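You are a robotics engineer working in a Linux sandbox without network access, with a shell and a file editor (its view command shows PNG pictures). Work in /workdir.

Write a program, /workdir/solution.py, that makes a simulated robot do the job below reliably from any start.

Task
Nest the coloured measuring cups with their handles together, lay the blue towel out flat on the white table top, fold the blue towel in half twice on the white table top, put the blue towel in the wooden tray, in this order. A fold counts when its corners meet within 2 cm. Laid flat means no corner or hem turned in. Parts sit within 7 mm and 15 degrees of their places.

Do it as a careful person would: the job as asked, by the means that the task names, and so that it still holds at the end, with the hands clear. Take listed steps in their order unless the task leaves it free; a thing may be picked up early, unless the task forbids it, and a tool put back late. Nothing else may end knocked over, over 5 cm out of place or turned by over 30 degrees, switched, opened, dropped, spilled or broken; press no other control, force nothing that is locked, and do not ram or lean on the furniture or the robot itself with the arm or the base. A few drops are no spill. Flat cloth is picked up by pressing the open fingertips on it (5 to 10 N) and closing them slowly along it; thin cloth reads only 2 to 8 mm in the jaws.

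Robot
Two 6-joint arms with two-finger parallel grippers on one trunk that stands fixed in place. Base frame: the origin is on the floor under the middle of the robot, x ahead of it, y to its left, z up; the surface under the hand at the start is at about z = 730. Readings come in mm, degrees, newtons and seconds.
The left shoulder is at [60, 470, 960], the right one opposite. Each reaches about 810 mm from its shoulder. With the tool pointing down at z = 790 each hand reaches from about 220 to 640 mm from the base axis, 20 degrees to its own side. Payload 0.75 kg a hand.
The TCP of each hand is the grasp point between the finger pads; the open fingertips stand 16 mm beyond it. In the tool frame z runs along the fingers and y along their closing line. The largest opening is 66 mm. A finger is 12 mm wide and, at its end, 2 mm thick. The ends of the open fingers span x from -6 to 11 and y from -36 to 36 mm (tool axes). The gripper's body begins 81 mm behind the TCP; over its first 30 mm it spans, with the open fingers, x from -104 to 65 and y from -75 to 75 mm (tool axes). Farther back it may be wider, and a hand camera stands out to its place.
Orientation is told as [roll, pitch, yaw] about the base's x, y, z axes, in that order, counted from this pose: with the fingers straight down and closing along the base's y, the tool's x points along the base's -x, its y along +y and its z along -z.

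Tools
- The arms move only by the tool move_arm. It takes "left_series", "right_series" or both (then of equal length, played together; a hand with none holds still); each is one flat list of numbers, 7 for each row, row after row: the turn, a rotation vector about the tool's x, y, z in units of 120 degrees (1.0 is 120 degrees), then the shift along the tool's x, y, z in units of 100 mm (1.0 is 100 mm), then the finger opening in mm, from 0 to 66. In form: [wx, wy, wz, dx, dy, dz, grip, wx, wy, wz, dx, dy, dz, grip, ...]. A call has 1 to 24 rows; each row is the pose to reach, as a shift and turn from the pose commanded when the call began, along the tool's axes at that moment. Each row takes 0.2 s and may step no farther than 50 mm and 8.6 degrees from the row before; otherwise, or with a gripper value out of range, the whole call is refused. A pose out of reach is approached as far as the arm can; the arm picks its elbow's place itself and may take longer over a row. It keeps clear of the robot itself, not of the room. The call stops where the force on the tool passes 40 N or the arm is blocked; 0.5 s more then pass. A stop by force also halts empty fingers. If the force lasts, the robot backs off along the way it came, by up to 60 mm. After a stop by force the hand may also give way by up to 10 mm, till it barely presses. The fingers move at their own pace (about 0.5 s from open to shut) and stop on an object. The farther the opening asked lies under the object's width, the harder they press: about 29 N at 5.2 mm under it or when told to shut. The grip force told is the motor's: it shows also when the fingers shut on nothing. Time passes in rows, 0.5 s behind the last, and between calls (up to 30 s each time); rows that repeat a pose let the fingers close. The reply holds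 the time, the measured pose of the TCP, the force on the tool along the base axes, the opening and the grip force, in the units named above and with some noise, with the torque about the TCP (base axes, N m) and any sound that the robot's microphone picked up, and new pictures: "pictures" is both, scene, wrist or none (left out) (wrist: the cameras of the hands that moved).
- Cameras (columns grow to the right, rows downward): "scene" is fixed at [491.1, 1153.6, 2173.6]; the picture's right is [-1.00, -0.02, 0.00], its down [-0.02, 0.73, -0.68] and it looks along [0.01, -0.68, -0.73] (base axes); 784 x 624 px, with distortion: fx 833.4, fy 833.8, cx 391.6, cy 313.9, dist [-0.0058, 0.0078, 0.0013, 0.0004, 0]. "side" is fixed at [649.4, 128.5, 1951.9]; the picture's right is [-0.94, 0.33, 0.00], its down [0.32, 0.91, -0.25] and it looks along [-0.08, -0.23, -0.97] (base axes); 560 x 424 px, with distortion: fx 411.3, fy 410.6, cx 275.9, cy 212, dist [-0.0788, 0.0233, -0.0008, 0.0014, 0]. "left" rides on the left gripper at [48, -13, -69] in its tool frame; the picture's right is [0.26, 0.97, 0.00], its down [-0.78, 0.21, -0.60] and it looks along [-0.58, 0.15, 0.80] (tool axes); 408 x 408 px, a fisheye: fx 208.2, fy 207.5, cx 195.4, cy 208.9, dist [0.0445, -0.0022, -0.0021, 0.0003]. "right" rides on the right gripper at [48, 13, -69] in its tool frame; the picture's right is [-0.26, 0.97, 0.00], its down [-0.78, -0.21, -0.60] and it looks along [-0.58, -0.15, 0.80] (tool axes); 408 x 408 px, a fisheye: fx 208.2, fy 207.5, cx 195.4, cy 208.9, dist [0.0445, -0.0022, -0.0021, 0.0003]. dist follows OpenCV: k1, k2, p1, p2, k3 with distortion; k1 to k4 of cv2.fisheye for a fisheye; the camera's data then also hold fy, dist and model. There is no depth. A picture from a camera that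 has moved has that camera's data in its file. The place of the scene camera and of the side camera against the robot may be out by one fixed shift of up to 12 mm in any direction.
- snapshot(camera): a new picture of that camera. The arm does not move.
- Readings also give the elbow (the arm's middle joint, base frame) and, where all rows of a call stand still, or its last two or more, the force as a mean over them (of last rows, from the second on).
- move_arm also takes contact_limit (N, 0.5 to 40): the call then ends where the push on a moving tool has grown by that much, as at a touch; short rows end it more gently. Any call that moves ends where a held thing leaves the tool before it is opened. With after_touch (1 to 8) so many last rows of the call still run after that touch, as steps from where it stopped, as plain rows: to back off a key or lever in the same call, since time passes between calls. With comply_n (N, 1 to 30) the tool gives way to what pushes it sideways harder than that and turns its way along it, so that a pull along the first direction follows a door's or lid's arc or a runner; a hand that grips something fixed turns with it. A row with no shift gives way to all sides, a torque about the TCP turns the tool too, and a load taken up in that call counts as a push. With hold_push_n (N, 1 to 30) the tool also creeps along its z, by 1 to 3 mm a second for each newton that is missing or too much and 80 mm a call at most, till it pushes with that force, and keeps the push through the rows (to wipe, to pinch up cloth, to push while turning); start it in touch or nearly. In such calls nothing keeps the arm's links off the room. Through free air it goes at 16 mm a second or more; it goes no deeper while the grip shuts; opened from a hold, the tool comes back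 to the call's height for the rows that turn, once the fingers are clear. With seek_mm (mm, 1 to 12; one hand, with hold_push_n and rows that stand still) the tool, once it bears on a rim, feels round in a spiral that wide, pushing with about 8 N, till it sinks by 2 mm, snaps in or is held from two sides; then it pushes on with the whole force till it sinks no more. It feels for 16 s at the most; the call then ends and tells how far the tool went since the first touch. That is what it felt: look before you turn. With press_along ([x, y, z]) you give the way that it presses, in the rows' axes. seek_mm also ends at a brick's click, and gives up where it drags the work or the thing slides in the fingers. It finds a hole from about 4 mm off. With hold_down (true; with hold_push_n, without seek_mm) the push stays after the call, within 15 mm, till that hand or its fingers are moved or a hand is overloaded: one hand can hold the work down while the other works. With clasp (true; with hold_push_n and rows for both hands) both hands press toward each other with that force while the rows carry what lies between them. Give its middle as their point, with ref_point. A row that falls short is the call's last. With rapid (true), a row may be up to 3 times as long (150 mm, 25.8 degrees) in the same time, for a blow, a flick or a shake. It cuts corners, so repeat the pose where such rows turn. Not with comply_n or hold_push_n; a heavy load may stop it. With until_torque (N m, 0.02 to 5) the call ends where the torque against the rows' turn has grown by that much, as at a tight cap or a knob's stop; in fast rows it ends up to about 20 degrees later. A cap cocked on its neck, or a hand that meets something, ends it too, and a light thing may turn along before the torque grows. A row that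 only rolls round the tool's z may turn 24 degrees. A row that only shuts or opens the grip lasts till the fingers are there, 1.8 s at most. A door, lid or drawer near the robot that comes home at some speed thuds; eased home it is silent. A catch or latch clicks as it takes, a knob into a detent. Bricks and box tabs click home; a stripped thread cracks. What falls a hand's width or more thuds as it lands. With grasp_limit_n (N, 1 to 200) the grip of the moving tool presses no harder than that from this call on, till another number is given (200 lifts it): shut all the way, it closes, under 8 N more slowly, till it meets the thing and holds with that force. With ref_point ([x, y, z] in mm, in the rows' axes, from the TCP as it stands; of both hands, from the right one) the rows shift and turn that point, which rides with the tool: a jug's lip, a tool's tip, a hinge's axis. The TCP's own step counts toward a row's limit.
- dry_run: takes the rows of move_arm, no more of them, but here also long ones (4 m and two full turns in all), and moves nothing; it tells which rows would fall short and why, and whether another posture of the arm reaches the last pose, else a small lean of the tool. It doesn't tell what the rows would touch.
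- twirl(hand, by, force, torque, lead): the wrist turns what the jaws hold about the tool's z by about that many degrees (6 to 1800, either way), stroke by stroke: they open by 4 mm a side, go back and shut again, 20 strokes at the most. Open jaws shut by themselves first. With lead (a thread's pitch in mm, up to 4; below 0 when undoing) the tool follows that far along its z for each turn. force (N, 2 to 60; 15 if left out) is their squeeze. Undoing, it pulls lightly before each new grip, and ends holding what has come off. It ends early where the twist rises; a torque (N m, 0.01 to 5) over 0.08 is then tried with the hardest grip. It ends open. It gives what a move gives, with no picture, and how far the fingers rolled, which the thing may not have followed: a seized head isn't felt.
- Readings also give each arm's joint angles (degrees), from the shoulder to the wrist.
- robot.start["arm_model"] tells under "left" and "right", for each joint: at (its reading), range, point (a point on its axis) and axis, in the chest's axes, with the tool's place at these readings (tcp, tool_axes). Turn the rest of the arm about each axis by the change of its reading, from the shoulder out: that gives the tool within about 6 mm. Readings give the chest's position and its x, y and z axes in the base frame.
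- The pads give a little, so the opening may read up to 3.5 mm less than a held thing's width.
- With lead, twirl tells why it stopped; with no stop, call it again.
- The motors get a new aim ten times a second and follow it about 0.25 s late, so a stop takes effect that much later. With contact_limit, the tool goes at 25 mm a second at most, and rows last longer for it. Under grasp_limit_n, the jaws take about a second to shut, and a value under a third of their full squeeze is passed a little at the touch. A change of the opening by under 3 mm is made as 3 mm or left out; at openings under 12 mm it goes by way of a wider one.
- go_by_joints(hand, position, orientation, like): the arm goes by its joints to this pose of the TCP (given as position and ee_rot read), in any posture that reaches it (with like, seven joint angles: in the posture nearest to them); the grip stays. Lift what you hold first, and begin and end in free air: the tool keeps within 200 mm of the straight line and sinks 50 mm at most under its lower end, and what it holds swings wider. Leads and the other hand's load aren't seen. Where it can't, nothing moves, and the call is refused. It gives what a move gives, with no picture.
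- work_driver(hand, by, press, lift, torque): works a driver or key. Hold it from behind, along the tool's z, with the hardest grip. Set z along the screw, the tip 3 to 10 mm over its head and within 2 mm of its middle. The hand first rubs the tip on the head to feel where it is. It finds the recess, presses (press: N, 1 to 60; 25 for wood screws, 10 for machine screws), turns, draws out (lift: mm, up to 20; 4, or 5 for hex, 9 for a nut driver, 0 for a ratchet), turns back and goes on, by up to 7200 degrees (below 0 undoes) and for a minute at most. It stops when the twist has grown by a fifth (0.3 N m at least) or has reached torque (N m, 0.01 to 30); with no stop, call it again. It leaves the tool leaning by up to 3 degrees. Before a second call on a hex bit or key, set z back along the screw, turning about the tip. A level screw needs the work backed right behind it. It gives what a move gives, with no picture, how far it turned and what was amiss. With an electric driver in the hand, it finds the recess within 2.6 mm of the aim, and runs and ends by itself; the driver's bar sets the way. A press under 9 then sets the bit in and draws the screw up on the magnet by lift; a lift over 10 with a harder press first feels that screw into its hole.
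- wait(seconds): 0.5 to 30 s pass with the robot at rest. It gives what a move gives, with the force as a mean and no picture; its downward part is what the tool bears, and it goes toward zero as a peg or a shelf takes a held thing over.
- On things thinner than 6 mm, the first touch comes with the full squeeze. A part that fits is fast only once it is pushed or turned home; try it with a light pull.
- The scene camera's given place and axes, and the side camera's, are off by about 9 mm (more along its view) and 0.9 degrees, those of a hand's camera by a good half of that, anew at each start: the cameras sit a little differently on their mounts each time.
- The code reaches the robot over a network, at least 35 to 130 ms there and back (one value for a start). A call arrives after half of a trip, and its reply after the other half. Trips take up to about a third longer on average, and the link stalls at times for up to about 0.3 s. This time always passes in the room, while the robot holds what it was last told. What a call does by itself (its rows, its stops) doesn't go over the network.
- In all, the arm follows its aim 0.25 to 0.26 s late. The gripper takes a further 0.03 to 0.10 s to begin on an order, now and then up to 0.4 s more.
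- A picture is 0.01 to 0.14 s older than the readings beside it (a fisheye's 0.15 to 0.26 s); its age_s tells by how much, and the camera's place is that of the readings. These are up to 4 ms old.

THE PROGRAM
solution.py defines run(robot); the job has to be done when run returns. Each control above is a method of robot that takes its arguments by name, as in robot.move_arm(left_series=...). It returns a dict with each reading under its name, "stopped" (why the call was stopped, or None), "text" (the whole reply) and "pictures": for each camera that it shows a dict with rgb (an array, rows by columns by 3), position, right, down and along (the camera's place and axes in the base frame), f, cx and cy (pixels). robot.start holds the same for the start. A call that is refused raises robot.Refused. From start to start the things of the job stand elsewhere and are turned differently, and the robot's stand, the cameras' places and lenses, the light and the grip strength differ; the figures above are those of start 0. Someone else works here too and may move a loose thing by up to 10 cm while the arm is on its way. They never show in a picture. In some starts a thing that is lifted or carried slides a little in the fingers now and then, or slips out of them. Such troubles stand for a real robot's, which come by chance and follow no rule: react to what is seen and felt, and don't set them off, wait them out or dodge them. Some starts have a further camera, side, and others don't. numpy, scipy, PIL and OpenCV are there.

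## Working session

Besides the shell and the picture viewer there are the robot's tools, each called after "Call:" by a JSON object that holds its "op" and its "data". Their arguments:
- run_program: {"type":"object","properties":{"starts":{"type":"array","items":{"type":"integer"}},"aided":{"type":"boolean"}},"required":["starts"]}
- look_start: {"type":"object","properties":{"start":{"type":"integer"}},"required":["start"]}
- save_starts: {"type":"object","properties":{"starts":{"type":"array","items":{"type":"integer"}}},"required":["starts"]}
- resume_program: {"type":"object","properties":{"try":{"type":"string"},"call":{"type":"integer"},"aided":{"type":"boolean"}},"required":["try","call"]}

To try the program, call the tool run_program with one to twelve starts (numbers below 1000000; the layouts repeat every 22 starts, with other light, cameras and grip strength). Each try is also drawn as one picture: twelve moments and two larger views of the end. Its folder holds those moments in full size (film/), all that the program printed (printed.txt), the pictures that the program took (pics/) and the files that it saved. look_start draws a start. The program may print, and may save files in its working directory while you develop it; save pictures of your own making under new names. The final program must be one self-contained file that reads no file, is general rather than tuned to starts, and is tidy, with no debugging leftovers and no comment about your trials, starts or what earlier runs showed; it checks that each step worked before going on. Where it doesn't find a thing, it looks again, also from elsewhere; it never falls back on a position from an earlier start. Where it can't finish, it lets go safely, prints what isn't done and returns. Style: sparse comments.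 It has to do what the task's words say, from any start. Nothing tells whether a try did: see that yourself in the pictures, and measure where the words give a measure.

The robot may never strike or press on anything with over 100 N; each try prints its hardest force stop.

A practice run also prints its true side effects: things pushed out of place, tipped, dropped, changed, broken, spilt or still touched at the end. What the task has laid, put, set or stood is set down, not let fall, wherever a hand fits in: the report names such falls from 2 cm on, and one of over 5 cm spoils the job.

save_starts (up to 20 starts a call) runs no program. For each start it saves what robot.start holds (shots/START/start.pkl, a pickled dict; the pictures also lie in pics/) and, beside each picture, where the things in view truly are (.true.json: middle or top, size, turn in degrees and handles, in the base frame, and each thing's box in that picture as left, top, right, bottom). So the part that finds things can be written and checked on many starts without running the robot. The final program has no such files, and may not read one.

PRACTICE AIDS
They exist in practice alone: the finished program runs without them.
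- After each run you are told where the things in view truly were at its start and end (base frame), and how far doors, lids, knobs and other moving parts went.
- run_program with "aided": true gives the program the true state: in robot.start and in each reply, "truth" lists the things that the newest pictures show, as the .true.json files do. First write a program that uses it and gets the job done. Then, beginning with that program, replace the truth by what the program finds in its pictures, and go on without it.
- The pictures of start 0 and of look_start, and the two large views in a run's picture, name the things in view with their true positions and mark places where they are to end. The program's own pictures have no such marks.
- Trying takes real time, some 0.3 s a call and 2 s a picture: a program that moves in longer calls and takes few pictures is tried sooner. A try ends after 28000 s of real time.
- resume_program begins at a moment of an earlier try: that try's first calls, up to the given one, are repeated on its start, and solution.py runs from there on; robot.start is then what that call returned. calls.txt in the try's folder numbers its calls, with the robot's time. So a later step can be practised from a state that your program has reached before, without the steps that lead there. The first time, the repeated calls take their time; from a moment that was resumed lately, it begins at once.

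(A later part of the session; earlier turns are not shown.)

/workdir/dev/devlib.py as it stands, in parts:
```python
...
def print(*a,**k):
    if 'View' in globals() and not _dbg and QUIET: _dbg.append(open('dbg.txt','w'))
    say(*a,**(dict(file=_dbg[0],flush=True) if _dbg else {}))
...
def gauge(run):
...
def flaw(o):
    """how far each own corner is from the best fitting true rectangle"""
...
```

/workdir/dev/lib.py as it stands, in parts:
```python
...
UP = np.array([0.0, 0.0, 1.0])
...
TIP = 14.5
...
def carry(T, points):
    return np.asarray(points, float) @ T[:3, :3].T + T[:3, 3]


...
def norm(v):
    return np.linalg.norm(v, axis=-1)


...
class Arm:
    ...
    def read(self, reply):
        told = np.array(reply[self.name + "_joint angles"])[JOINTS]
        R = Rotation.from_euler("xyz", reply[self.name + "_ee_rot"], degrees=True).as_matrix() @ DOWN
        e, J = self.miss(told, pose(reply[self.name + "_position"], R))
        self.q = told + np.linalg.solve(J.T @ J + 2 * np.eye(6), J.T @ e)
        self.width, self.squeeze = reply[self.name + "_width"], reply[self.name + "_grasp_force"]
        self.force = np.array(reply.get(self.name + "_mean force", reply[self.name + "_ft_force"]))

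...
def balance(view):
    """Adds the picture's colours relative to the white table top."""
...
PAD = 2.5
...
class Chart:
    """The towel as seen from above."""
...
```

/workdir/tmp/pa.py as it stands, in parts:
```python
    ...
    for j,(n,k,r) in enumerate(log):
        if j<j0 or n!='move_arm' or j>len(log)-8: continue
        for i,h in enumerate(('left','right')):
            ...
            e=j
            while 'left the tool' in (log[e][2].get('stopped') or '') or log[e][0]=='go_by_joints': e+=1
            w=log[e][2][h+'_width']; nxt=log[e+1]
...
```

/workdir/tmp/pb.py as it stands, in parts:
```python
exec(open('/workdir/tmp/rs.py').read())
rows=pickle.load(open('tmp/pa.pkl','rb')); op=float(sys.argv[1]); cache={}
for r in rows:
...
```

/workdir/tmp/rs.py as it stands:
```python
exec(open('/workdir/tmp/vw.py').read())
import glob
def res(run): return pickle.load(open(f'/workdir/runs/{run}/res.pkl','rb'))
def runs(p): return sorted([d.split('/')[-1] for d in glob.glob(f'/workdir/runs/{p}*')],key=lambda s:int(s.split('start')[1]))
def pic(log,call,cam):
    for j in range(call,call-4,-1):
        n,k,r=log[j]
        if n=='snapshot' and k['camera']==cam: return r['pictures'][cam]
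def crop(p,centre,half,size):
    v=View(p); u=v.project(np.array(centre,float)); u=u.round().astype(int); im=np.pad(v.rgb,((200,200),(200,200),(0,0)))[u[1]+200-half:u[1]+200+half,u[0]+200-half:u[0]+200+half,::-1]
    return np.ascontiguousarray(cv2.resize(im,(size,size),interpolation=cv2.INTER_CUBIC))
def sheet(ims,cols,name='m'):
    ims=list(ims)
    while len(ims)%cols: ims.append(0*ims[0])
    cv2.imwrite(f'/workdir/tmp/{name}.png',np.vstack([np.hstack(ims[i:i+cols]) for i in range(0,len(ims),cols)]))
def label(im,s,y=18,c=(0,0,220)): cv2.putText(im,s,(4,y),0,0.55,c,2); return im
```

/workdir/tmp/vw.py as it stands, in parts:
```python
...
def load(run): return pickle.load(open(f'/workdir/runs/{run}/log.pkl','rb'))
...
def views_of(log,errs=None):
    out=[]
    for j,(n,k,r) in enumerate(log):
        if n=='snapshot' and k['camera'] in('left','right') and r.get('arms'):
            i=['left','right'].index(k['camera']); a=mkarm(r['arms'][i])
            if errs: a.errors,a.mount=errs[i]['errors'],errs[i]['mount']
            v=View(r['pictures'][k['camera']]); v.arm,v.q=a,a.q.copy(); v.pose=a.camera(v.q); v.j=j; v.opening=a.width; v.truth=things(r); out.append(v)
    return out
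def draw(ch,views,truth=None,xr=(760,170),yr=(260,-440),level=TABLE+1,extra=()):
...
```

View /workdir/tmp/m.png

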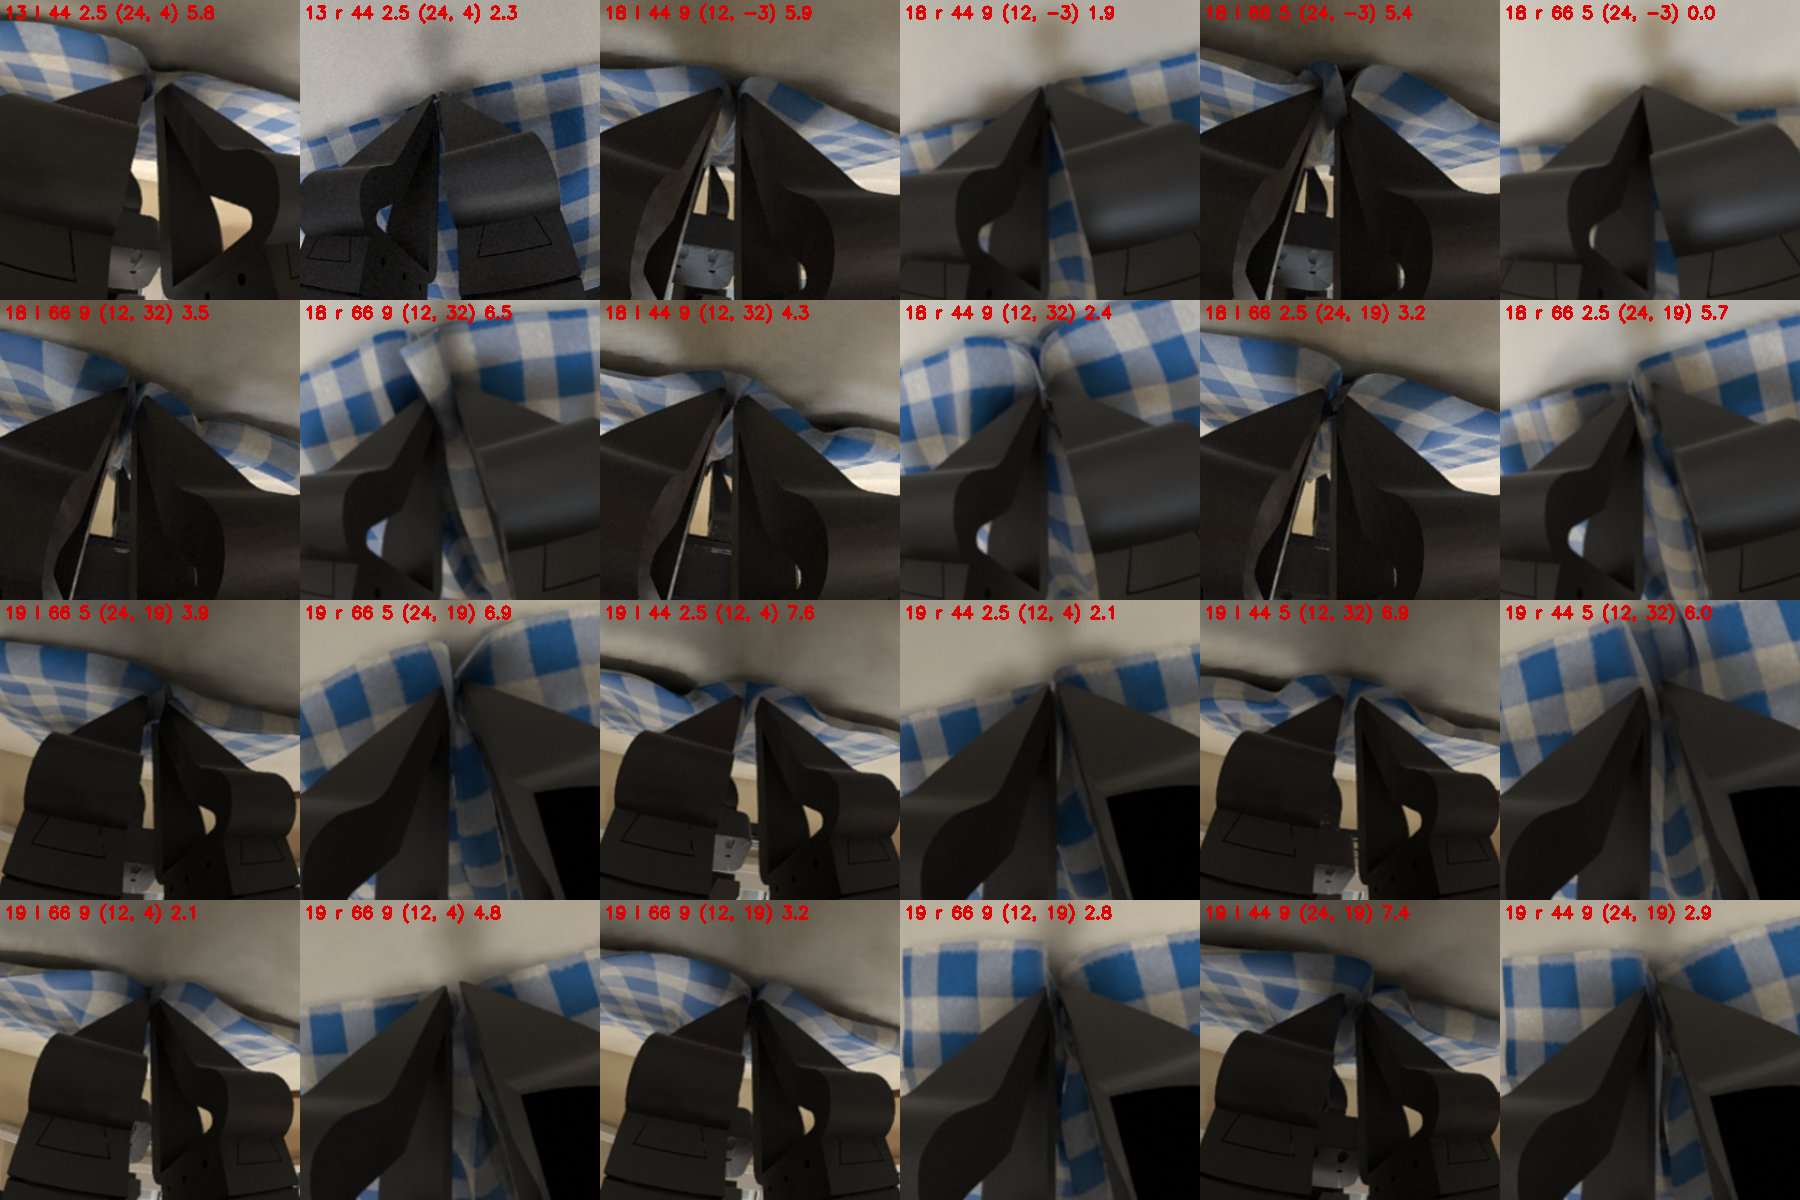

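```bash
cd /workdir && cat > tmp/f3.py <<'E'
exec(open('/workdir/tmp/rs.py').read())
run='049_start19'; R=res(run); log=load(run); ims=[]
i0=max(i for i,r in enumerate(R) if r['label']=='fold2')
for r in R[i0-1:i0+8]:
    print(r['label'],r['call'],r.get('w'),r['o'] and (np.array(r['o']['own_corners']).astype(int).tolist(),r['o']['top_z']))
    for cam in('left','right','scene'):
        p=pic(log,r['call'],cam)
        if p is None or r['label'] in('fold2',): continue
        im=crop(p,(430,-80,780),110,400) if cam=='scene' else cv2.resize(np.ascontiguousarray(p['rgb'][...,::-1]),(400,400))
        ims.append(label(im,r['label']+' '+cam))
sheet(ims[:12],4)
E
python3 tmp/f3.py
```

```text
scan 1040 None ([[564, -219, 731], [506, -250, 736], [555, 38, 738], [604, -31, 732]], 752.0)
fold2 1040 None ([[564, -219, 731], [506, -250, 736], [555, 38, 738], [604, -31, 732]], 752.0)
touch 1047 [44.0, 43.8] ([[564, -219, 731], [506, -250, 736], [555, 38, 738], [604, -31, 732]], 751.0)
shut 1057 [7.4, 2.9] ([[562, -216, 731], [500, -250, 736], [550, 35, 737], [599, -47, 732]], 755.0)
lifted 1061 [2.2, 2.9] ([[554, -217, 731], [491, -247, 736], [550, 34, 738], [595, -67, 731]], 790.0)
hanging 1063 [2.1, 2.8] ([[542, -178, 731], [408, -60, 732], [520, 34, 738], [540, -213, 810]], 897.0)
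landed 1065 [2.0, 2.8] ([[499, -184, 734], [393, -68, 731], [517, 37, 738], [408, -216, 731]], 791.0)
scan 1075 None ([[499, -185, 734], [393, -68, 731], [518, 37, 734], [409, -218, 731]], 793.0)
stow 1075 None ([[499, -185, 734], [393, -68, 731], [518, 37, 734], [409, -218, 731]], 793.0)
```

View /workdir/tmp/m.png

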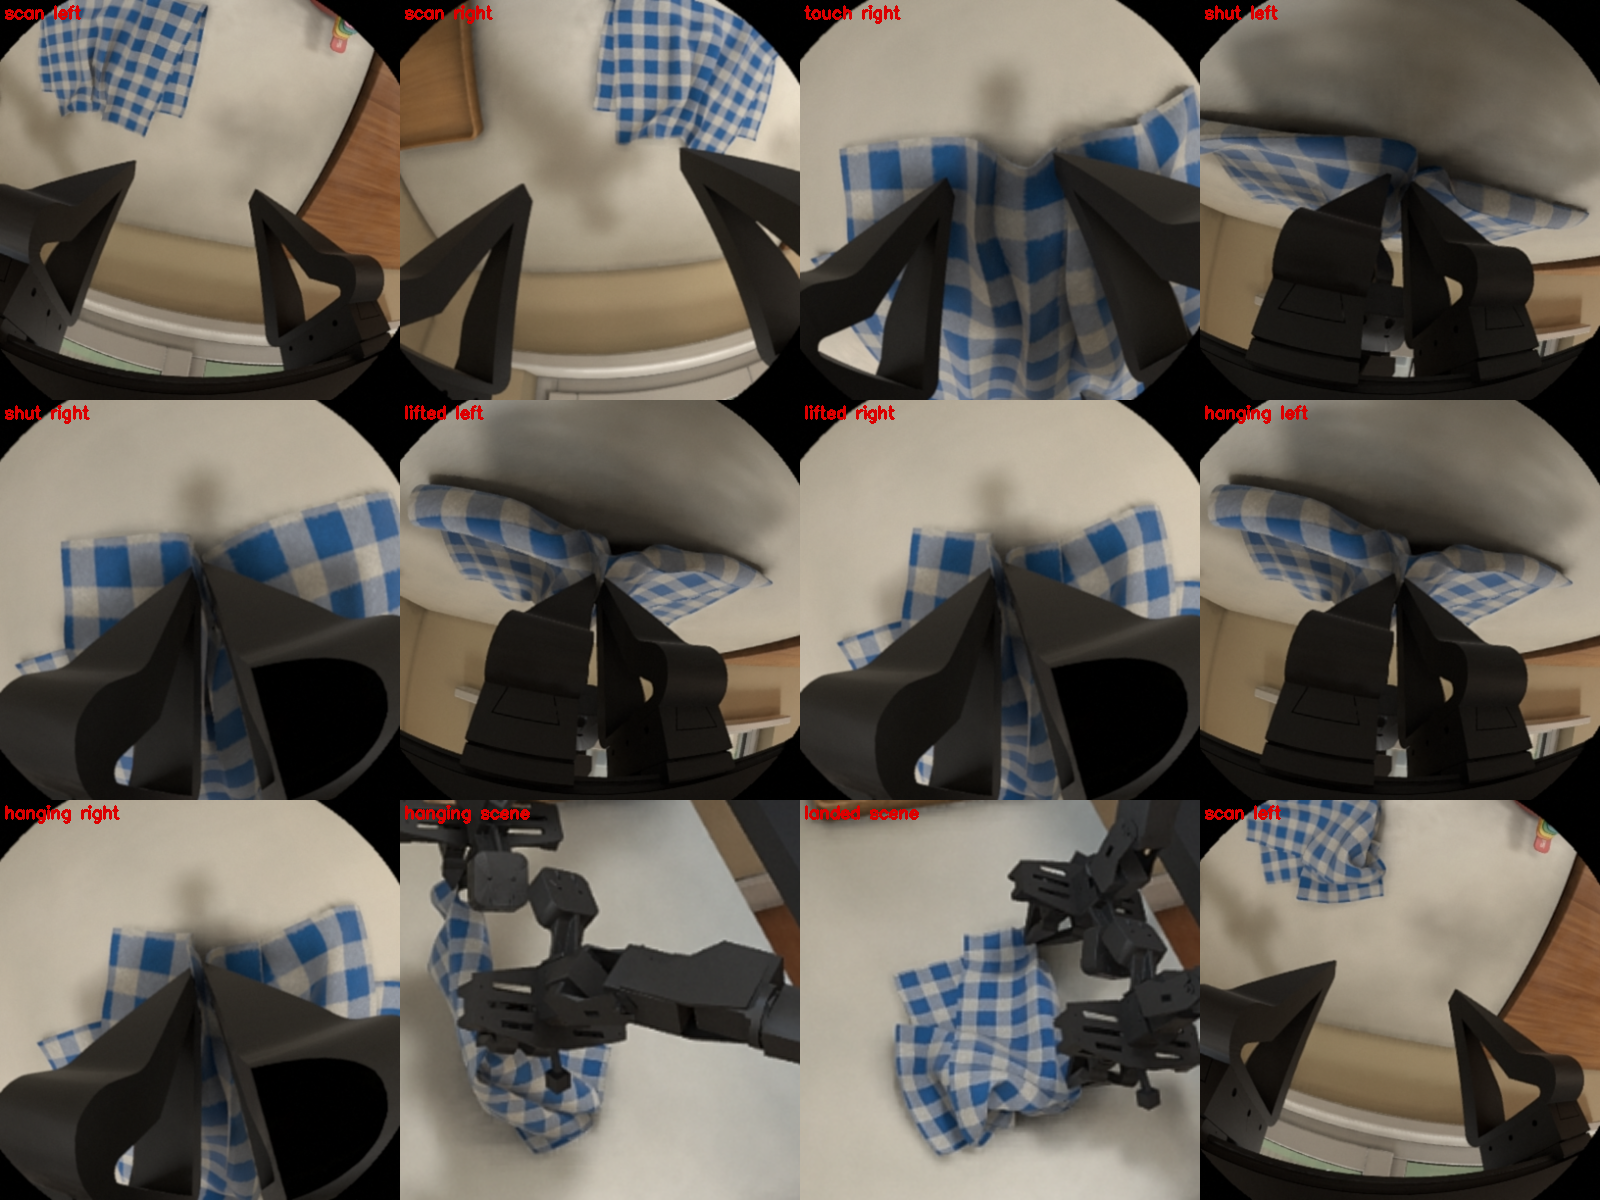

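```bash
cd /workdir && cat > tmp/f4.py <<'E'
exec(open('/workdir/tmp/rs.py').read())
for run in ['049_start13','049_start18','049_start19']:
    R=res(run); cur=None
    for i,r in enumerate(R):
        if r['label'] in('fold1','fold2'): cur=r
        if r['label']=='shut' and cur and cur['label']=='fold2' and r['w'][0]<60:
            a=np.array(R[i-1]['o']['own_corners']); b=np.array(r['o']['own_corners'])
            print(run[9:],cur['opening'],cur['push'],cur['slow'],cur['insets'],r['w'],[ (f'z{a[list(p),2].min():.0f}/{a[list(p),2].max():.0f} x{a[list(p),0].mean():.0f} len {norm(a[p[0]]-a[p[1]]):.0f} drawn {norm(a[p[0]]-a[p[1]])-norm(b[p[0]]-b[p[1]]):.0f}') for p in((0,3),(1,2))])
E
python3 tmp/f4.py; for s in 10 17 6; do grep -A8 "^state 1" runs/046_start$s/dbg.txt | grep -e state -e shut -e fold | cut -c1-260; done; cat runs/047_start10/printed.txt runs/048_start6/printed.txt | cut -c1-250 | head -40
```

```text
13 44 2.5 1 (24, 4) [5.8, 2.3] ['z731/731 x552 len 294 drawn 9', 'z732/732 x556 len 295 drawn 38']
18 44 9 1 (12, -3) [5.9, 1.9] ['z731/731 x555 len 294 drawn 21', 'z734/738 x558 len 293 drawn 62']
18 66 5 1 (24, -3) [5.4, 0.0] ['z731/731 x554 len 285 drawn -6', 'z734/737 x565 len 241 drawn -7']
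18 66 9 1 (12, 32) [3.5, 6.5] ['z731/731 x547 len 293 drawn 38', 'z734/737 x556 len 247 drawn 31']
18 44 9 2 (12, 32) [4.3, 2.4] ['z731/731 x543 len 293 drawn 36', 'z734/741 x550 len 254 drawn 43']
18 66 2.5 1 (24, 19) [3.2, 5.7] ['z731/731 x556 len 256 drawn 20', 'z734/742 x558 len 223 drawn 23']
19 66 5 2 (24, 19) [3.9, 6.9] ['z731/731 x570 len 294 drawn 56', 'z731/738 x533 len 292 drawn 46']
19 44 2.5 2 (12, 4) [7.6, 2.1] ['z731/731 x571 len 275 drawn 51', 'z731/738 x534 len 285 drawn 0']
19 44 5 1 (12, 32) [6.9, 6.0] ['z731/732 x580 len 227 drawn 7', 'z734/738 x533 len 289 drawn 13']
19 66 9 1 (12, 4) [2.1, 4.8] ['z731/731 x578 len 241 drawn 56', 'z732/738 x534 len 290 drawn 9']
19 66 9 2 (12, 19) [3.2, 2.8] ['z731/732 x587 len 200 drawn 25', 'z735/737 x533 len 289 drawn -0']
19 44 9 2 (24, 19) [7.4, 2.9] ['z731/732 x584 len 192 drawn 19', 'z736/738 x530 len 292 drawn 3']
wall 8942 8962
wall 9002 9014
```

```bash
cd /workdir && for s in 10 17 6; do echo == $s; grep -n -e "fold" -e "^state" -e "##" runs/046_start$s/dbg.txt | cut -c1-230 | tail -9; done; ls runs/047_start10 runs/048_start6; tail -c 1500 runs/047_start10/printed.txt;  tail -c 1500 runs/048_start6/printed.txt
```

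```text
== 10
82:## A0.75 340 471 open 0.76 top 761.0 sides (407, 138, 430, 199) diag (431, 468) [[501, -276, 761], [540, 129, 741], [403, 143, 731], [304, -275, 731]]
99:## F0.96[ 3  2  7 11] 368 510 open 0.97 top 736.0 sides (426, 292, 429, 290) diag (506, 528) [[552, -277, 732], [566, 149, 732], [274, 146, 733], [262, -283, 731]]
112:## F0.97[1 2 4 4] 407 560 open 0.99 top 738.0 sides (430, 294, 432, 289) diag (516, 525) [[553, -290, 738], [585, 139, 732], [291, 154, 732], [264, -277, 731]]
125:## F0.99[3 2 2 2] 446 610 open 1.0 top 737.0 sides (433, 296, 434, 290) diag (523, 523) [[550, -296, 735], [583, 136, 732], [288, 157, 733], [261, -276, 731]]
127:   fold [423.  -71.5 730. ] 176 248 dict_values([20, 30])
130:## fold1 True (8, 7) 479 666 open 0.51 top 741.0 sides (8, 297, 7, 296) diag (298, 295) [[526, -251, 731], [532, -251, 736], [572, 43, 737], [569, 42, 731]]
131:   fold [450.7 -90.6 730. ] 172 177 dict_values([36, 22])
135:## fold2 False 30 500 705 open 0.27 top 753.0 sides (8, 15, 30, 11) diag (20, 17) [[473, -182, 734], [466, -184, 731], [457, -194, 738], [476, -171, 734]]
142:## FAILED the tray is not to be seen 532 760 open 0.3 top 802.0 sides (255, 242, 39, 12) diag (27, 260) [[374, -602, 738], [487, -373, 731], [361, -579, 743], [382, -611, 738]]
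== 17
98:## A0.83[ 2  3 71 79] 387 545 open 0.85 top 751.0 sides (434, 223, 418, 213) diag (478, 479) [[336, -333, 731], [319, 101, 731], [541, 99, 746], [548, -319, 748]]
110:## F0.98[1 4 1 2] 414 584 open 1.0 top 739.0 sides (434, 292, 428, 287) diag (519, 519) [[267, -273, 731], [290, 160, 731], [581, 140, 731], [554, -287, 731]]
123:## F0.98[4 1 2 1] 453 634 open 0.99 top 740.0 sides (434, 289, 428, 292) diag (519, 521) [[269, -281, 735], [286, 153, 733], [575, 138, 731], [561, -290, 731]]
137:## F0.98[2 2 3 1] 493 684 open 1.0 top 738.0 sides (432, 294, 427, 289) diag (517, 521) [[270, -281, 734], [288, 151, 731], [581, 132, 731], [559, -294, 731]]
139:   fold [425.5 -79.8 730. ] 177 247 dict_values([30, 28])
142:## fold1 False (16, 15) 526 740 open 0.51 top 754.0 sides (16, 296, 15, 294) diag (309, 282) [[571, 57, 732], [579, 43, 735], [524, -248, 731], [528, -234, 733]]
143:   fold [446.7 -89.9 730. ] 169 171 dict_values([36, 20])
148:## fold2 False 271 550 781 open 0.35 top 768.0 sides (246, 42, 168, 203) diag (271, 179) [[590, -4, 733], [447, -204, 731], [405, -202, 734], [389, -35, 731]]
149:## FAILED bad fold 550 781 open 0.35 top 768.0 sides (246, 42, 168, 203) diag (271, 179) [[590, -4, 733], [447, -204, 731], [405, -202, 734], [389, -35, 731]]
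== 6
177:## A0.73 522 754 open 0.77 top 763.0 sides (429, 160, 379, 185) diag (461, 415) [[306, -293, 731], [341, 135, 731], [500, 125, 742], [487, -254, 732]]
191:## !the towel slipped 540 784 open 0.93 top 750.0 sides (423, 293, 430, 270) diag (523, 499) [[274, -273, 734], [284, 150, 731], [577, 153, 738], [544, -276, 738]]
192:## F0.90[ 5  1  1 41] 554 799 open 0.92 top 756.0 sides (425, 291, 429, 251) diag (520, 490) [[289, -284, 738], [285, 141, 731], [576, 150, 738], [540, -277, 738]]
203:## A0.93[11  1  6  5] 590 848 open 0.94 top 743.0 sides (436, 280, 419, 290) diag (514, 514) [[289, -295, 731], [287, 141, 731], [567, 137, 742], [579, -282, 734]]
217:## F0.95[2 1 3 9] 630 899 open 0.96 top 741.0 sides (430, 287, 423, 285) diag (517, 510) [[256, -277, 731], [275, 153, 734], [562, 140, 738], [541, -282, 736]]
219:   fold [410.7 -64.6 730. ] 178 243 dict_values([20, 28])
222:## fold1 False (11, 8) 663 954 open 0.51 top 751.0 sides (11, 294, 8, 293) diag (298, 289) [[562, 44, 734], [571, 38, 732], [519, -251, 737], [520, -246, 731]]
223:   fold [445.4 -88.6 730. ] 171 171 dict_values([36, 20])
226:## FAILED the crease did not come up between the fingers 673 976 open 0.49 top 750.0 sides (16, 280, 8, 291) diag (291, 280) [[555, 43, 735], [565, 31, 733], [525, -246, 738], [522, -246, 731]]
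runs/047_start10:
calls.txt
film
film.png
printed.txt
solution.py

runs/048_start6:
calls.txt
film
film.png
printed.txt
solution.py
wall 8942 8962
wall 9002 9014
```

```bash
cd /workdir && for d in runs/046_*; do echo -n "${d#runs/046_}: "; grep "^##" $d/dbg.txt | sed 's/ open.*//; s/^## //' | awk '{NF-=2; print}' | tr -s ' ' | tr '\n' '|' | cut -c1-420; echo; done; sed -n '/def lay(self/,/def spread/p' src_046/p7_towel.py; sed -n '/def bite/,/def pinch(/p' src_046/p7_towel.py; sed -n '/^def tauten/,$p' src_046/p6_hands.py
```

```text
start0: N408/0|0.18|!rner is not to be seen|0.21|0.60|A0.82[ 4 2 90 103]|F0.97[4 5 1 3]|F0.96[ 8 2 20 1]|F0.94[19 3 34 2]|F0.92[ 1 4 81 13]|F0.93[ 1 4 80 8]|F0.93[ 1 4 75 13]|F0.97[13 2 28 1]|F0.97[3 2 6 1]|fold1 True (9, 8)|FAILED|

start1: N399/3|0.18|0.50|A0.65|!pinch missed the towel|A0.66|!pinch missed the towel|A0.66|!s now the measured one|A0.14|0.41|!s now the measured one|0.21|0.28|0.50|A0.67|A0.73|F0.89[ 0 0 45 79]|FAILED|

start10: N339/0|0.18|0.59|A0.75|F0.96[ 3 2 7 11]|F0.97[1 2 4 4]|F0.99[3 2 2 2]|fold1 True (8, 7)|fold2 False 30|FAILED the tray is not to be seen|

start13: N407/0|0.18|!corner is out of reach|0.21|!pinch missed the towel|0.38|!the towel slipped|0.37|!pinch missed the towel|0.38|!pinch missed the towel|0.38|!pinch missed the towel|0.39|0.35|0.55|A0.76|F0.93[38 0 18 1]|!s now the measured one|F0.84[59 34 12 1]|A0.64|!pinch missed the towel|A0.64|FAILED not flat|

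start16: N327/1|0.19|!corner is out of reach|0.22|0.43|0.56|A0.67|A0.56|A0.58|A0.56|A0.80[ 17 0 59 110]|!s now the measured one|F0.20|0.49|0.56|A0.78|A0.78|FAILED not flat|

start17: N381/0|0.17|0.56|A0.68|A0.83[ 2 3 71 79]|F0.98[1 4 1 2]|F0.98[4 1 2 1]|F0.98[2 2 3 1]|fold1 False (16, 15)|fold2 False 271|FAILED bad fold|

start2: N372/0|0.18|!rner is not to be seen|0.23|!pinch missed the towel|0.22|!pinch missed the towel|0.23|0.53|A0.79|F0.80|A0.75|A0.81[ 8 1 60 79]|F0.78|A0.89[32 1 9 18]|F0.75|F0.86[32 1 68 1]|F0.86[44 1 48 9]|FAILED not flat|

start3: N460/1|0.18|!rner is not to be seen|0.24|0.40|0.40|0.61|A0.63|A0.60|A0.71|A0.62|!pinch missed the towel|A0.63|A0.75|F0.97[4 5 1 2]|F0.97[5 3 1 2]|FAILED|

start4: N346/0|0.20|0.46|!corner is out of reach|0.18|!pinch missed the towel|0.20|0.56|A0.75|F0.97[ 4 1 26 1]|!s now the measured one|F0.91[11 14 0 30]|F0.95[ 0 1 1 37]|F0.98[2 4 2 1]|FAILED move stopped: out of reach|

start5: N403/0|0.17|0.42|0.51|A0.63|!s now the measured one|0.20|0.31|!corner is out of reach|0.21|!corner is out of reach|0.17|!corner is out of reach|0.28|0.50|0.50|FAILED|

start6: N329/0|0.19|0.50|0.58|A0.64|A0.70|A0.71|!pinch missed the towel|A0.71|A0.74|A0.56|A0.73|!the towel slipped|F0.90[ 5 1 1 41]|A0.93[11 1 6 5]|F0.95[2 1 3 9]|fold1 False (11, 8)|FAILED the crease did not come up between the fingers|

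start7: N368/0|0.20|0.42|0.41|!s now the measured one|0.26|0.38|0.25|0.52|A0.79|A0.75|!pinch missed the towel|A0.74|F0.87[54 1 0 7]|A0.92[24 1 6 4]|F0.90[40 6 1 3]|FAILED|

    def lay(self, chart, corners, away):
        """Lifts the towel by two corners and draws it down onto the table, toward the robot or away from it."""
        rig = self.rig
        hem = corners[1].tip - corners[0].tip
        poses, slides = {}, {}
        for (arm, side), corner in zip(self.sides.items(), corners):
            poses[arm] = self.pinch_pose(arm, self.bite(chart, corner), corner.inward, 30 if away else 10, (0, 180) if away else (0,))
            if poses[arm] is None:
                return False
            askew = abs(wrap(corner.inward - bearing(side * hem)))
            slides[arm] = heading(corner.inward) * min(22, askew / 2)
        self.pinch(poses, slides)
        middle, angle = (np.array([400, self.middle, TABLE]), 0) if away else self.site()
        d, n = heading(angle), heading(angle + 90)
        slack = min(max(LENGTH - norm(hem), 0), 50 if all(corner.square for corner in corners) else 10)
        width = norm(tip_of(rig.left.wanted()) - tip_of(rig.right.wanted())) + slack
        yaws = {arm: side * np.clip(side * (yaw_at(arm, poses[arm]) + wrap(angle - 90 - bearing(hem))), -170, 70)
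                for arm, side in self.sides.items()}
        print('   lay', 'away' if away else 'final', middle, angle, round(width), [round(y) for y in yaws.values()])  # DEBUG

        def pair(s, height, width):
            return {arm: outstretched(arm, fingertips(middle + s * d + side * width / 2 * n + UP * height, yaws[arm]))
                    for arm, side in self.sides.items()}

        self.laid.append(away)
        sweep(rig, [pair(-30, 200, width - 10)], 30)
        width = tauten(rig, lambda width: pair(0 if away else 60, 320, width), width - 10, width + 30, 9)
        if away:
            self.lay_away(lambda x, height: pair(x - middle[0], height, width), HANG)
            return True
        start = next(s for s in range(290, 0, -10) if norm((middle + s * d + width / 2 * n - rig.left.shoulder)[:2]) < 740)
        sweep(rig, [pair(start, 1.2 * HANG, width)], 30)
        rig.note(rig.robot.wait(seconds=0.7))
        sweep(rig, [pair(start - s, height, width) for s, height in draping(HANG, start + 105)])
        for arm in rig.arms:
            arm.trim()
        sweep(rig, [pair(-103, 12, width), pair(-105, 3, width)], 6)
        print('      start', start, [(arm.tool() - arm.wanted())[:3, 3] for arm in rig.arms])  # DEBUG
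        rub(rig, {arm: -25 * heading(yaws[arm]) for arm in rig.arms}, 55, 4)
        rise(rig, rig.arms)
        return True

    def spread(self, chart):
    def bite(self, chart, corner):
        """The point nearest to the corner at which both fingertips are on the cloth; farther in after a miss."""
        inward = heading(corner.inward)
        across = np.cross(UP, inward) * (PINCH / 2 + 3)
        for inset in range(26 if corner.blunt > 8 else 34, 60, 3):
            point = corner.tip + inward * inset
            if on_map(chart.mask, np.array([[point - across, point + across]])).all():
                break
        return point + inward * 5 * (self.misses % 4)

    def pinch(self, poses, slides=None):
def tauten(rig, pair, width, limit, step):
    """Draws the hands apart until the cloth holds them back. pair gives their poses for a width."""
    while True:
        sweep(rig, [pair(width)], 30)
        span = norm(tip_of(rig.left.tool()) - tip_of(rig.right.tool()))
        print('      span', round(width), round(width - span, 1), rig.left.force[1], rig.right.force[1])  # DEBUG
        if width - span > 8 or width >= limit:
            return min(width, span + 5)
        width += step


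def draping(hang, run):
    """Distances and heights along which hanging cloth is laid so that its lower end trails all the time."""
    heights = np.array([1.13, 1.03, 0.97, 0.915, 0.75, 0.5, 0.26, 0.1]) * hang
    trailing = np.array([0, 0, 0.12, 0.2, 0.445, 0.725, 0.91, 0.98]) * hang
    return list(zip(trailing + np.array([0, 0.2, 0.4, 0.6, 0.7, 0.8, 0.9, 0.95]) * (run - hang), heights))
```

```bash
cd /workdir && cat > tmp/dg.py <<'E'
exec(open('/workdir/tmp/rs.py').read())
ims=[]; sty=eval(sys.argv[2])
for run in runs(sys.argv[1]):
    R=res(run); h=None; log=None; prev=None
    for r in R:
        if r['label']=='hanging': h=r
        if r['label']=='scan':
            if r['used'] and not r['used'][0] and h and h['o'] and r['used'][1]==sty:
                log=log or load(run); V=views_of(log); G=gauge(run)
                def ch(r):
                    vs=[balance(v) for v in V if r['call']-8<=v.j<=r['call']]; im=draw(Chart(vs),vs,carry(G,r['o']['own_corners']),xr=(630,210),yr=(210,-350)); return cv2.resize(im,(320,240))
                t=np.mean(h['tips'],0)-UP*120
                ims.append(np.hstack([label(ch(prev),run[9:]+' before'),crop(pic(log,h['call'],'scene'),t,120,240),label(ch(r),str(flaw(r['o'])))]))
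            prev=r
sheet(ims[:int(sys.argv[4])][int(sys.argv[3]):],2)
E
python3 tmp/dg.py 049 None 0 14
```

```text
(no output)
```

View /workdir/tmp/m.png

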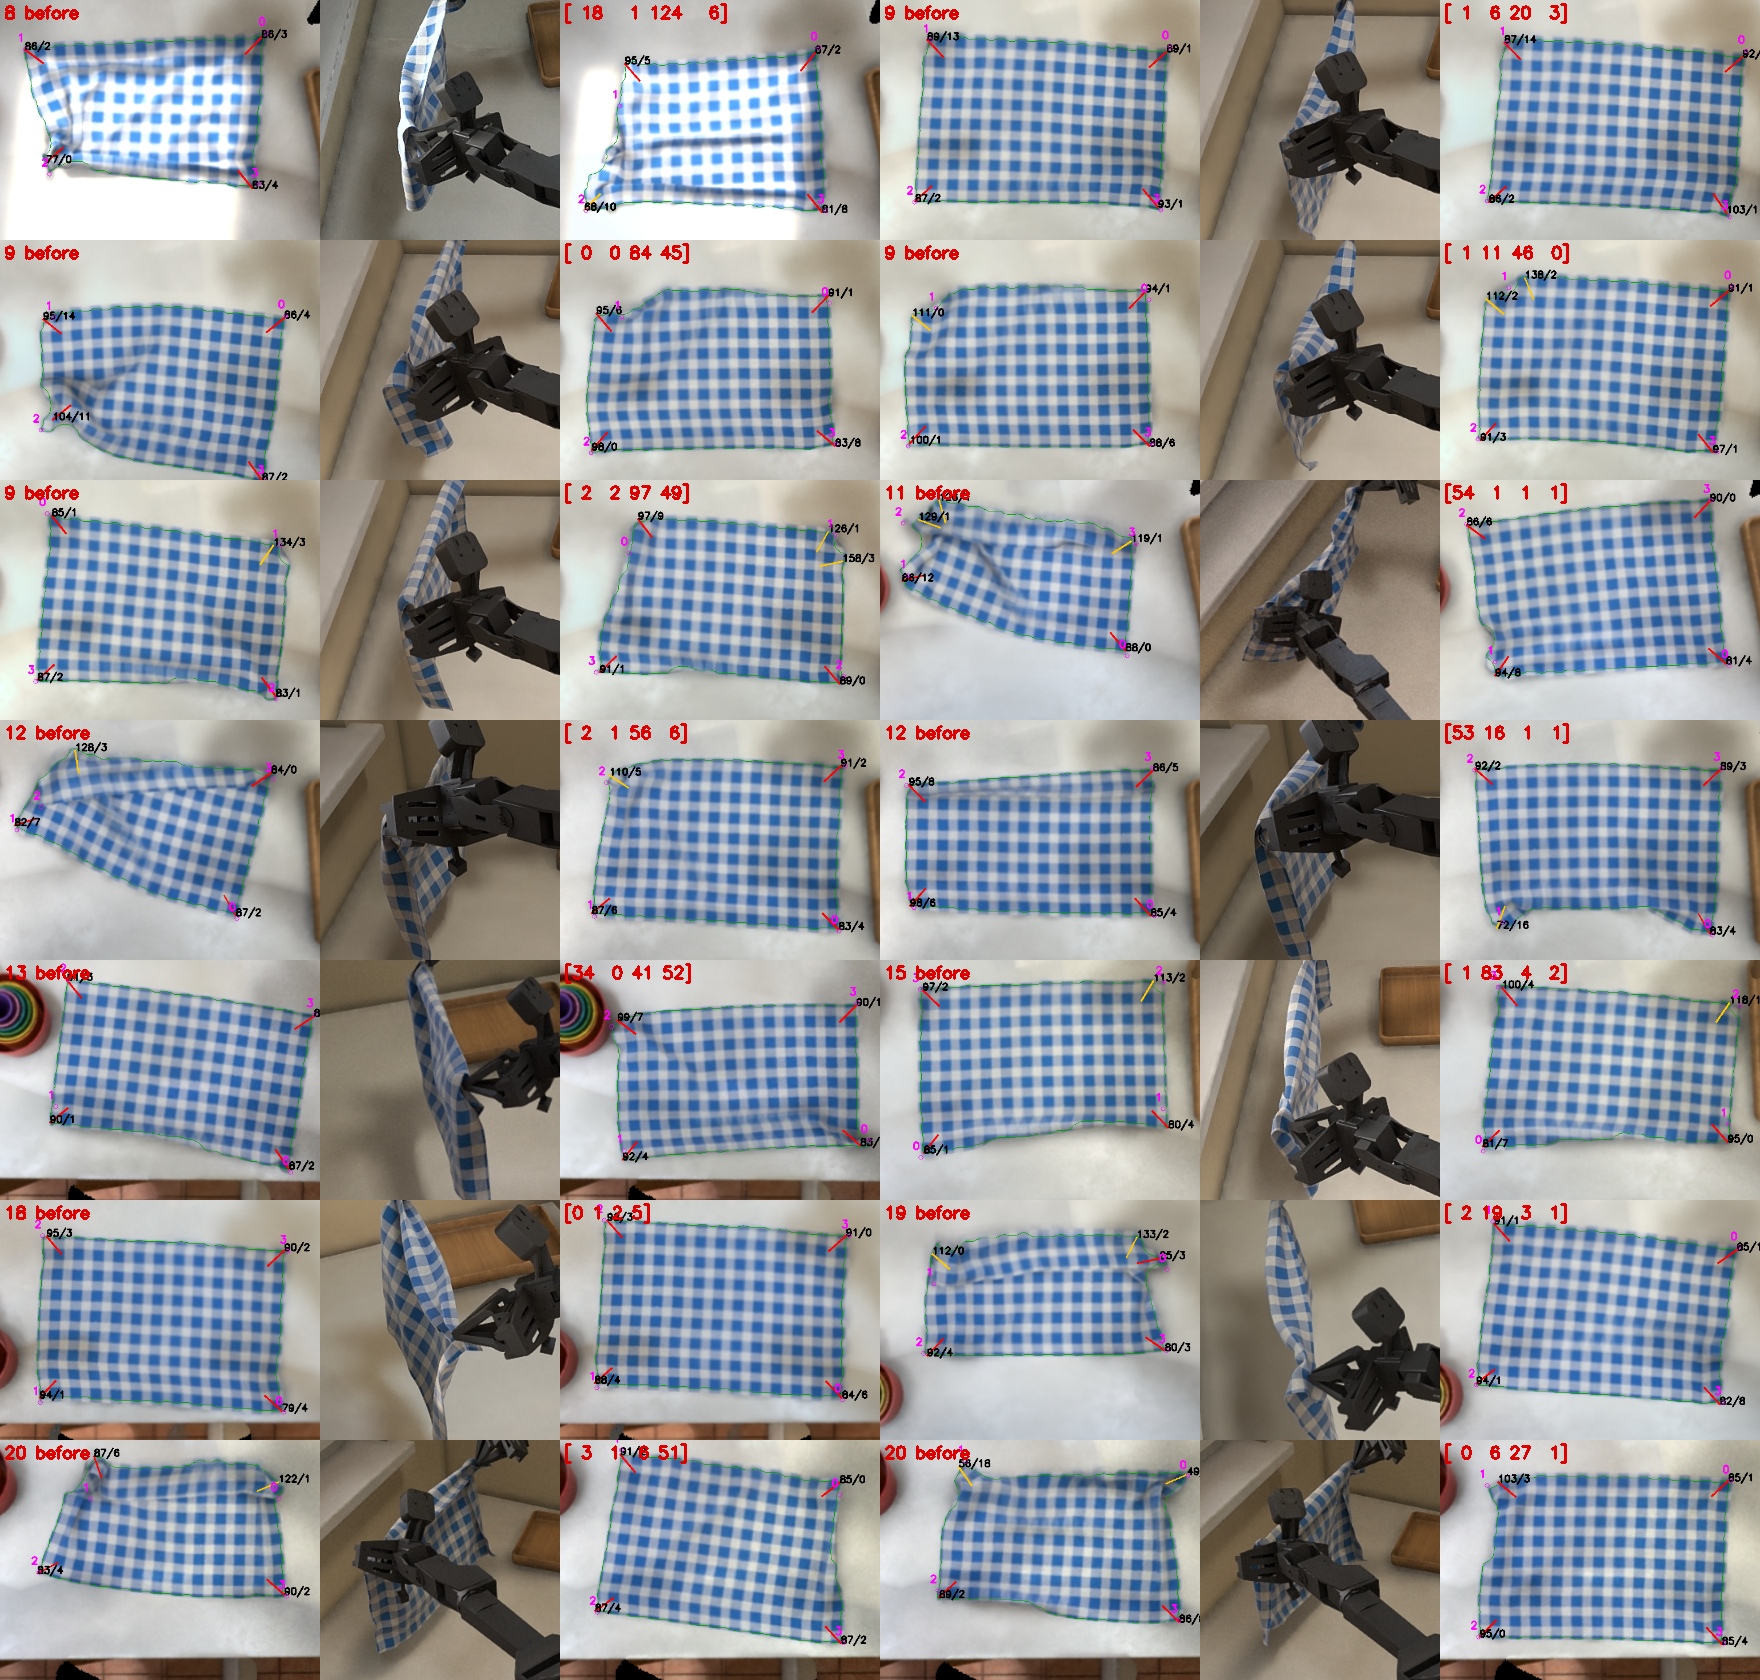

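```bash
cd /workdir && cat > tmp/sl.py <<'E'
exec(open('/workdir/tmp/rs.py').read())
rows=pickle.load(open('tmp/pa.pkl','rb'))
for run in runs(sys.argv[1]):
    log=load(run); R=res(run)
    for r in R:
        if r['label']=='trouble' and any(k in r['e'] for k in('slipped','left the','move stopped')):
            j=r['call']; ps=[p for p in rows if p['run']==run and p['j']<j]; ps=[p for p in ps if p['j']==ps[-1]['j']] if ps else []
            jj=next(x for x in range(j,0,-1) if log[x][0]=='move_arm'); rr=log[jj][2]
            hs=[(p['h'][0],p['w'],p['w2'],rr[p['h']+'_width'],round(rr[p['h']+'_position'][2]-730)) for p in ps]
            print(run[9:],j,r['e'][:60].replace('move stopped: stopped in ',''),'op',ps[0]['op'],'+calls',jj-ps[0]['j'],hs)
E
python3 tmp/sl.py 049; grep -h -i -e "slid" -e "slip" -e "moved" runs/049_*/printed.txt | head; ls runs/049_start9
```

```text
2 388 row 6 (right hand): the held thing  op 50.0 +calls 2 [('r', 2.3, 1.9, 0.0, 144)]
8 721 row 4 (right hand): the held thing  op 50.0 +calls 1 [('l', 8.0, 6.8, 6.8, 77), ('r', 2.5, 0.0, 0.0, 73)]
8 902 the towel slipped op 32.0 +calls 14 [('l', 2.7, 1.7, 1.9, 21), ('r', 8.8, 8.4, 0.0, 18)]
9 579 the towel slipped op 50.0 +calls 1 [('l', 3.6, 3.6, 3.6, 85), ('r', 1.1, 0.4, 0.4, 87)]
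9 871 row 4 (left hand): the held thing l op 32.0 +calls 1 [('l', 5.2, 0.0, 0.0, 70), ('r', 2.1, 2.1, 2.1, 67)]
9 1148 row 5 (right hand): the held thing  op 40.0 +calls 3 [('l', 4.4, 2.3, 2.3, 316), ('r', 6.5, 5.2, 0.0, 319)]
11 916 row 4 (right hand): the held thing  op 50.0 +calls 1 [('l', 3.1, 3.1, 3.1, 80), ('r', 1.8, 0.8, 0.8, 79)]
11 963 row 4 (right hand): the held thing  op 50.0 +calls 1 [('l', 3.6, 3.1, 3.1, 77), ('r', 2.1, 0.8, 0.8, 77)]
11 1075 the towel slipped op 50.0 +calls 1 [('r', 1.3, 0.8, 0.8, 85)]
12 483 row 12 (left hand): the force on th op 50.0 +calls 0 [('l', 3.1, None, 3.1, 17), ('r', 9.8, None, 9.8, 16)]
12 931 the towel slipped op 50.0 +calls 1 [('l', 1.8, 0.0, 0.0, 86), ('r', 3.1, 2.8, 2.8, 82)]
13 679 row 4 (right hand): the held thing  op 32.0 +calls 4 [('l', 11.8, 1.8, 1.8, 87), ('r', 6.6, 0.0, 0.0, 75)]
15 928 row 4 (right hand): the held thing  op 32.0 +calls 4 [('l', 5.9, 0.0, 0.0, 72), ('r', 5.9, 0.0, 0.0, 60)]
15 1069 row 4 (right hand): the held thing  op 40.0 +calls 1 [('l', 2.0, 2.0, 2.0, 69), ('r', 4.6, 0.0, 0.0, 68)]
18 599 row 4 (left hand): the held thing l op 40.0 +calls 1 [('l', 1.9, 0.0, 0.0, 66), ('r', 2.2, 2.2, 2.2, 68)]
18 836 row 4 (left hand): the held thing l op 32.0 +calls 1 [('l', 4.3, 0.0, 0.0, 70), ('r', 9.7, 2.4, 2.4, 68)]
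18 876 row 4 (left hand): the held thing l op 32.0 +calls 1 [('l', 3.8, 0.0, 0.0, 66), ('r', 9.5, 2.2, 2.2, 63)]
18 905 row 4 (right hand): the held thing  op 32.0 +calls 7 [('l', 1.6, 1.6, 1.6, 70), ('r', 5.7, 0.0, 0.0, 66)]
18 1073 row 9 (right hand): the force on th op 66.0 +calls 7 [('l', 5.4, None, 30.0, 20), ('r', 0.0, None, 30.5, 18)]
18 1098 move stopped: out of reach op 66.0 +calls 5 [('l', 3.5, None, 65.6, 82), ('r', 6.5, None, 65.9, 88)]
19 454 the towel slipped op 50.0 +calls 1 [('l', 4.7, 3.0, 3.0, 94), ('r', 1.7, 0.7, 0.7, 84)]
19 808 row 4 (right hand): the held thing  op 32.0 +calls 1 [('l', 5.7, 0.0, 0.0, 67), ('r', 4.1, 0.0, 0.0, 64)]
20 673 row 3 (right hand): the held thing  op 32.0 +calls 1 [('l', 4.5, 0.0, 0.0, 61), ('r', 5.1, 0.0, 0.0, 62)]
20 695 row 4 (left hand): the held thing l op 32.0 +calls 4 [('l', 2.0, 0.6, 0.6, 71), ('r', 2.0, 2.0, 2.0, 68)]
20 951 row 4 (right hand): the held thing  op 40.0 +calls 4 [('l', 4.0, 2.3, 2.3, 66), ('r', 4.8, 0.0, 0.0, 64)]
20 1183 row 4 (left hand): the held thing l op 50.0 +calls 1 [('l', 1.9, 0.0, 0.0, 70), ('r', 3.3, 3.3, 3.3, 76)]
21 564 the towel slipped op 50.0 +calls 11 [('l', 6.8, 2.1, 2.1, 43)]
21 972 row 4 (right hand): the held thing  op 50.0 +calls 1 [('r', 3.6, 0.0, 0.0, 75)]
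N363/0  ! of reach  !the towel   A0   ! of reach  CRASH error("OpenCV(4.12.0) /io/opencv/modules     !the towel  !the towel  A0 F2:39 A0 !the towel  !the towel  !sured one  A0 !sured one  A0 F0:54 A1 !l slipped  A1 END 
N413/0  ! of reach    A0 A0 !sured one  A0 F1:64 A2 F2:48 A0 !the towel  !the towel  A0 F0:56 !the towel  F3:42 !the towel  A2 F0:53 !the towel  !the towel  A2 !l slipped  !the towel  F2:63 A0  A0 A0 END 
N500/1   A0 !l slipped  A0 A0 F1:54 A0 !the towel  !the towel  A0 F0:19  A0 F2:67 A3 !sured one  !the towel  F3:5 h51 q277 s340-  END 
N406/0    A0 A0   !l slipped  ! of reach    ! of reach     !the towel  ! of reach   !sured one  ! of reach  END 
N440/2  !the towel  ! of reach  ! of reach  ! of reach  ! of reach  ! of reach    A0 !the towel  F2:52 A0 !sured one  F0:124 A0 !the towel  !the towel  !the towel  !the towel  !the towel  !l slipped  A0  A0  END 
N372/0   A0 F1:15 F0:20 F2:54 A3 !the towel  !the towel  !the towel  !the towel  !l slipped  F0:84 !the towel  F0:46 A2 A0  A0 F2:22 F2:26 !sured one  A2 A0 F1:30 F0:97  A0 F3:28 A0 A0 !sured one  ! of reach END 
calls.txt
dbg.txt
film
film.png
log.pkl
pics
printed.txt
res.pkl
solution.py
state.pkl
survey.pkl
```

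```bash
cd /workdir && cat > tmp/sq.py <<'E'
exec(open('/workdir/tmp/rs.py').read())
ims=[]; cols=8
for spec in sys.argv[1:]:
    run,a,b=spec.split(':'); R=res(run); log=load(run); V=views_of(log); G=gauge(run); rows=[p for p in pickle.load(open('tmp/pa.pkl','rb')) if p['run']==run]
    S=[r for r in R if r['label']=='scan']
    for i in range(int(a),min(int(b),len(S))):
        r=S[i]; nx=S[i+1]['call'] if i+1<len(S) else 1e9
        ps=[p for p in rows if r['call']<p['j']<nx]; ps=[p for p in ps if p['j']==ps[0]['j']]
        vs=[balance(v) for v in V if r['call']-8<=v.j<=r['call']]
        im=draw(Chart(vs),vs,carry(G,r['o']['own_corners']),xr=(650,200),yr=(230,-400),extra=[carry(p['T'],(PAD,y*p['op']/2,TIP)) for p in ps for y in(-1,1)]); im=cv2.resize(im,(378,270))
        u=r['used']; ims.append(label(im,f"{run[9:]}#{i} t{r['t']:.0f} {'-' if u is None else 'A' if u[0] else 'F'} {r['share']:.2f}"))
sheet(ims,5)
E
python3 tmp/sq.py 049_start11:0:16 049_start12:1:10 049_start20:1:6
```

```text
(no output)
```

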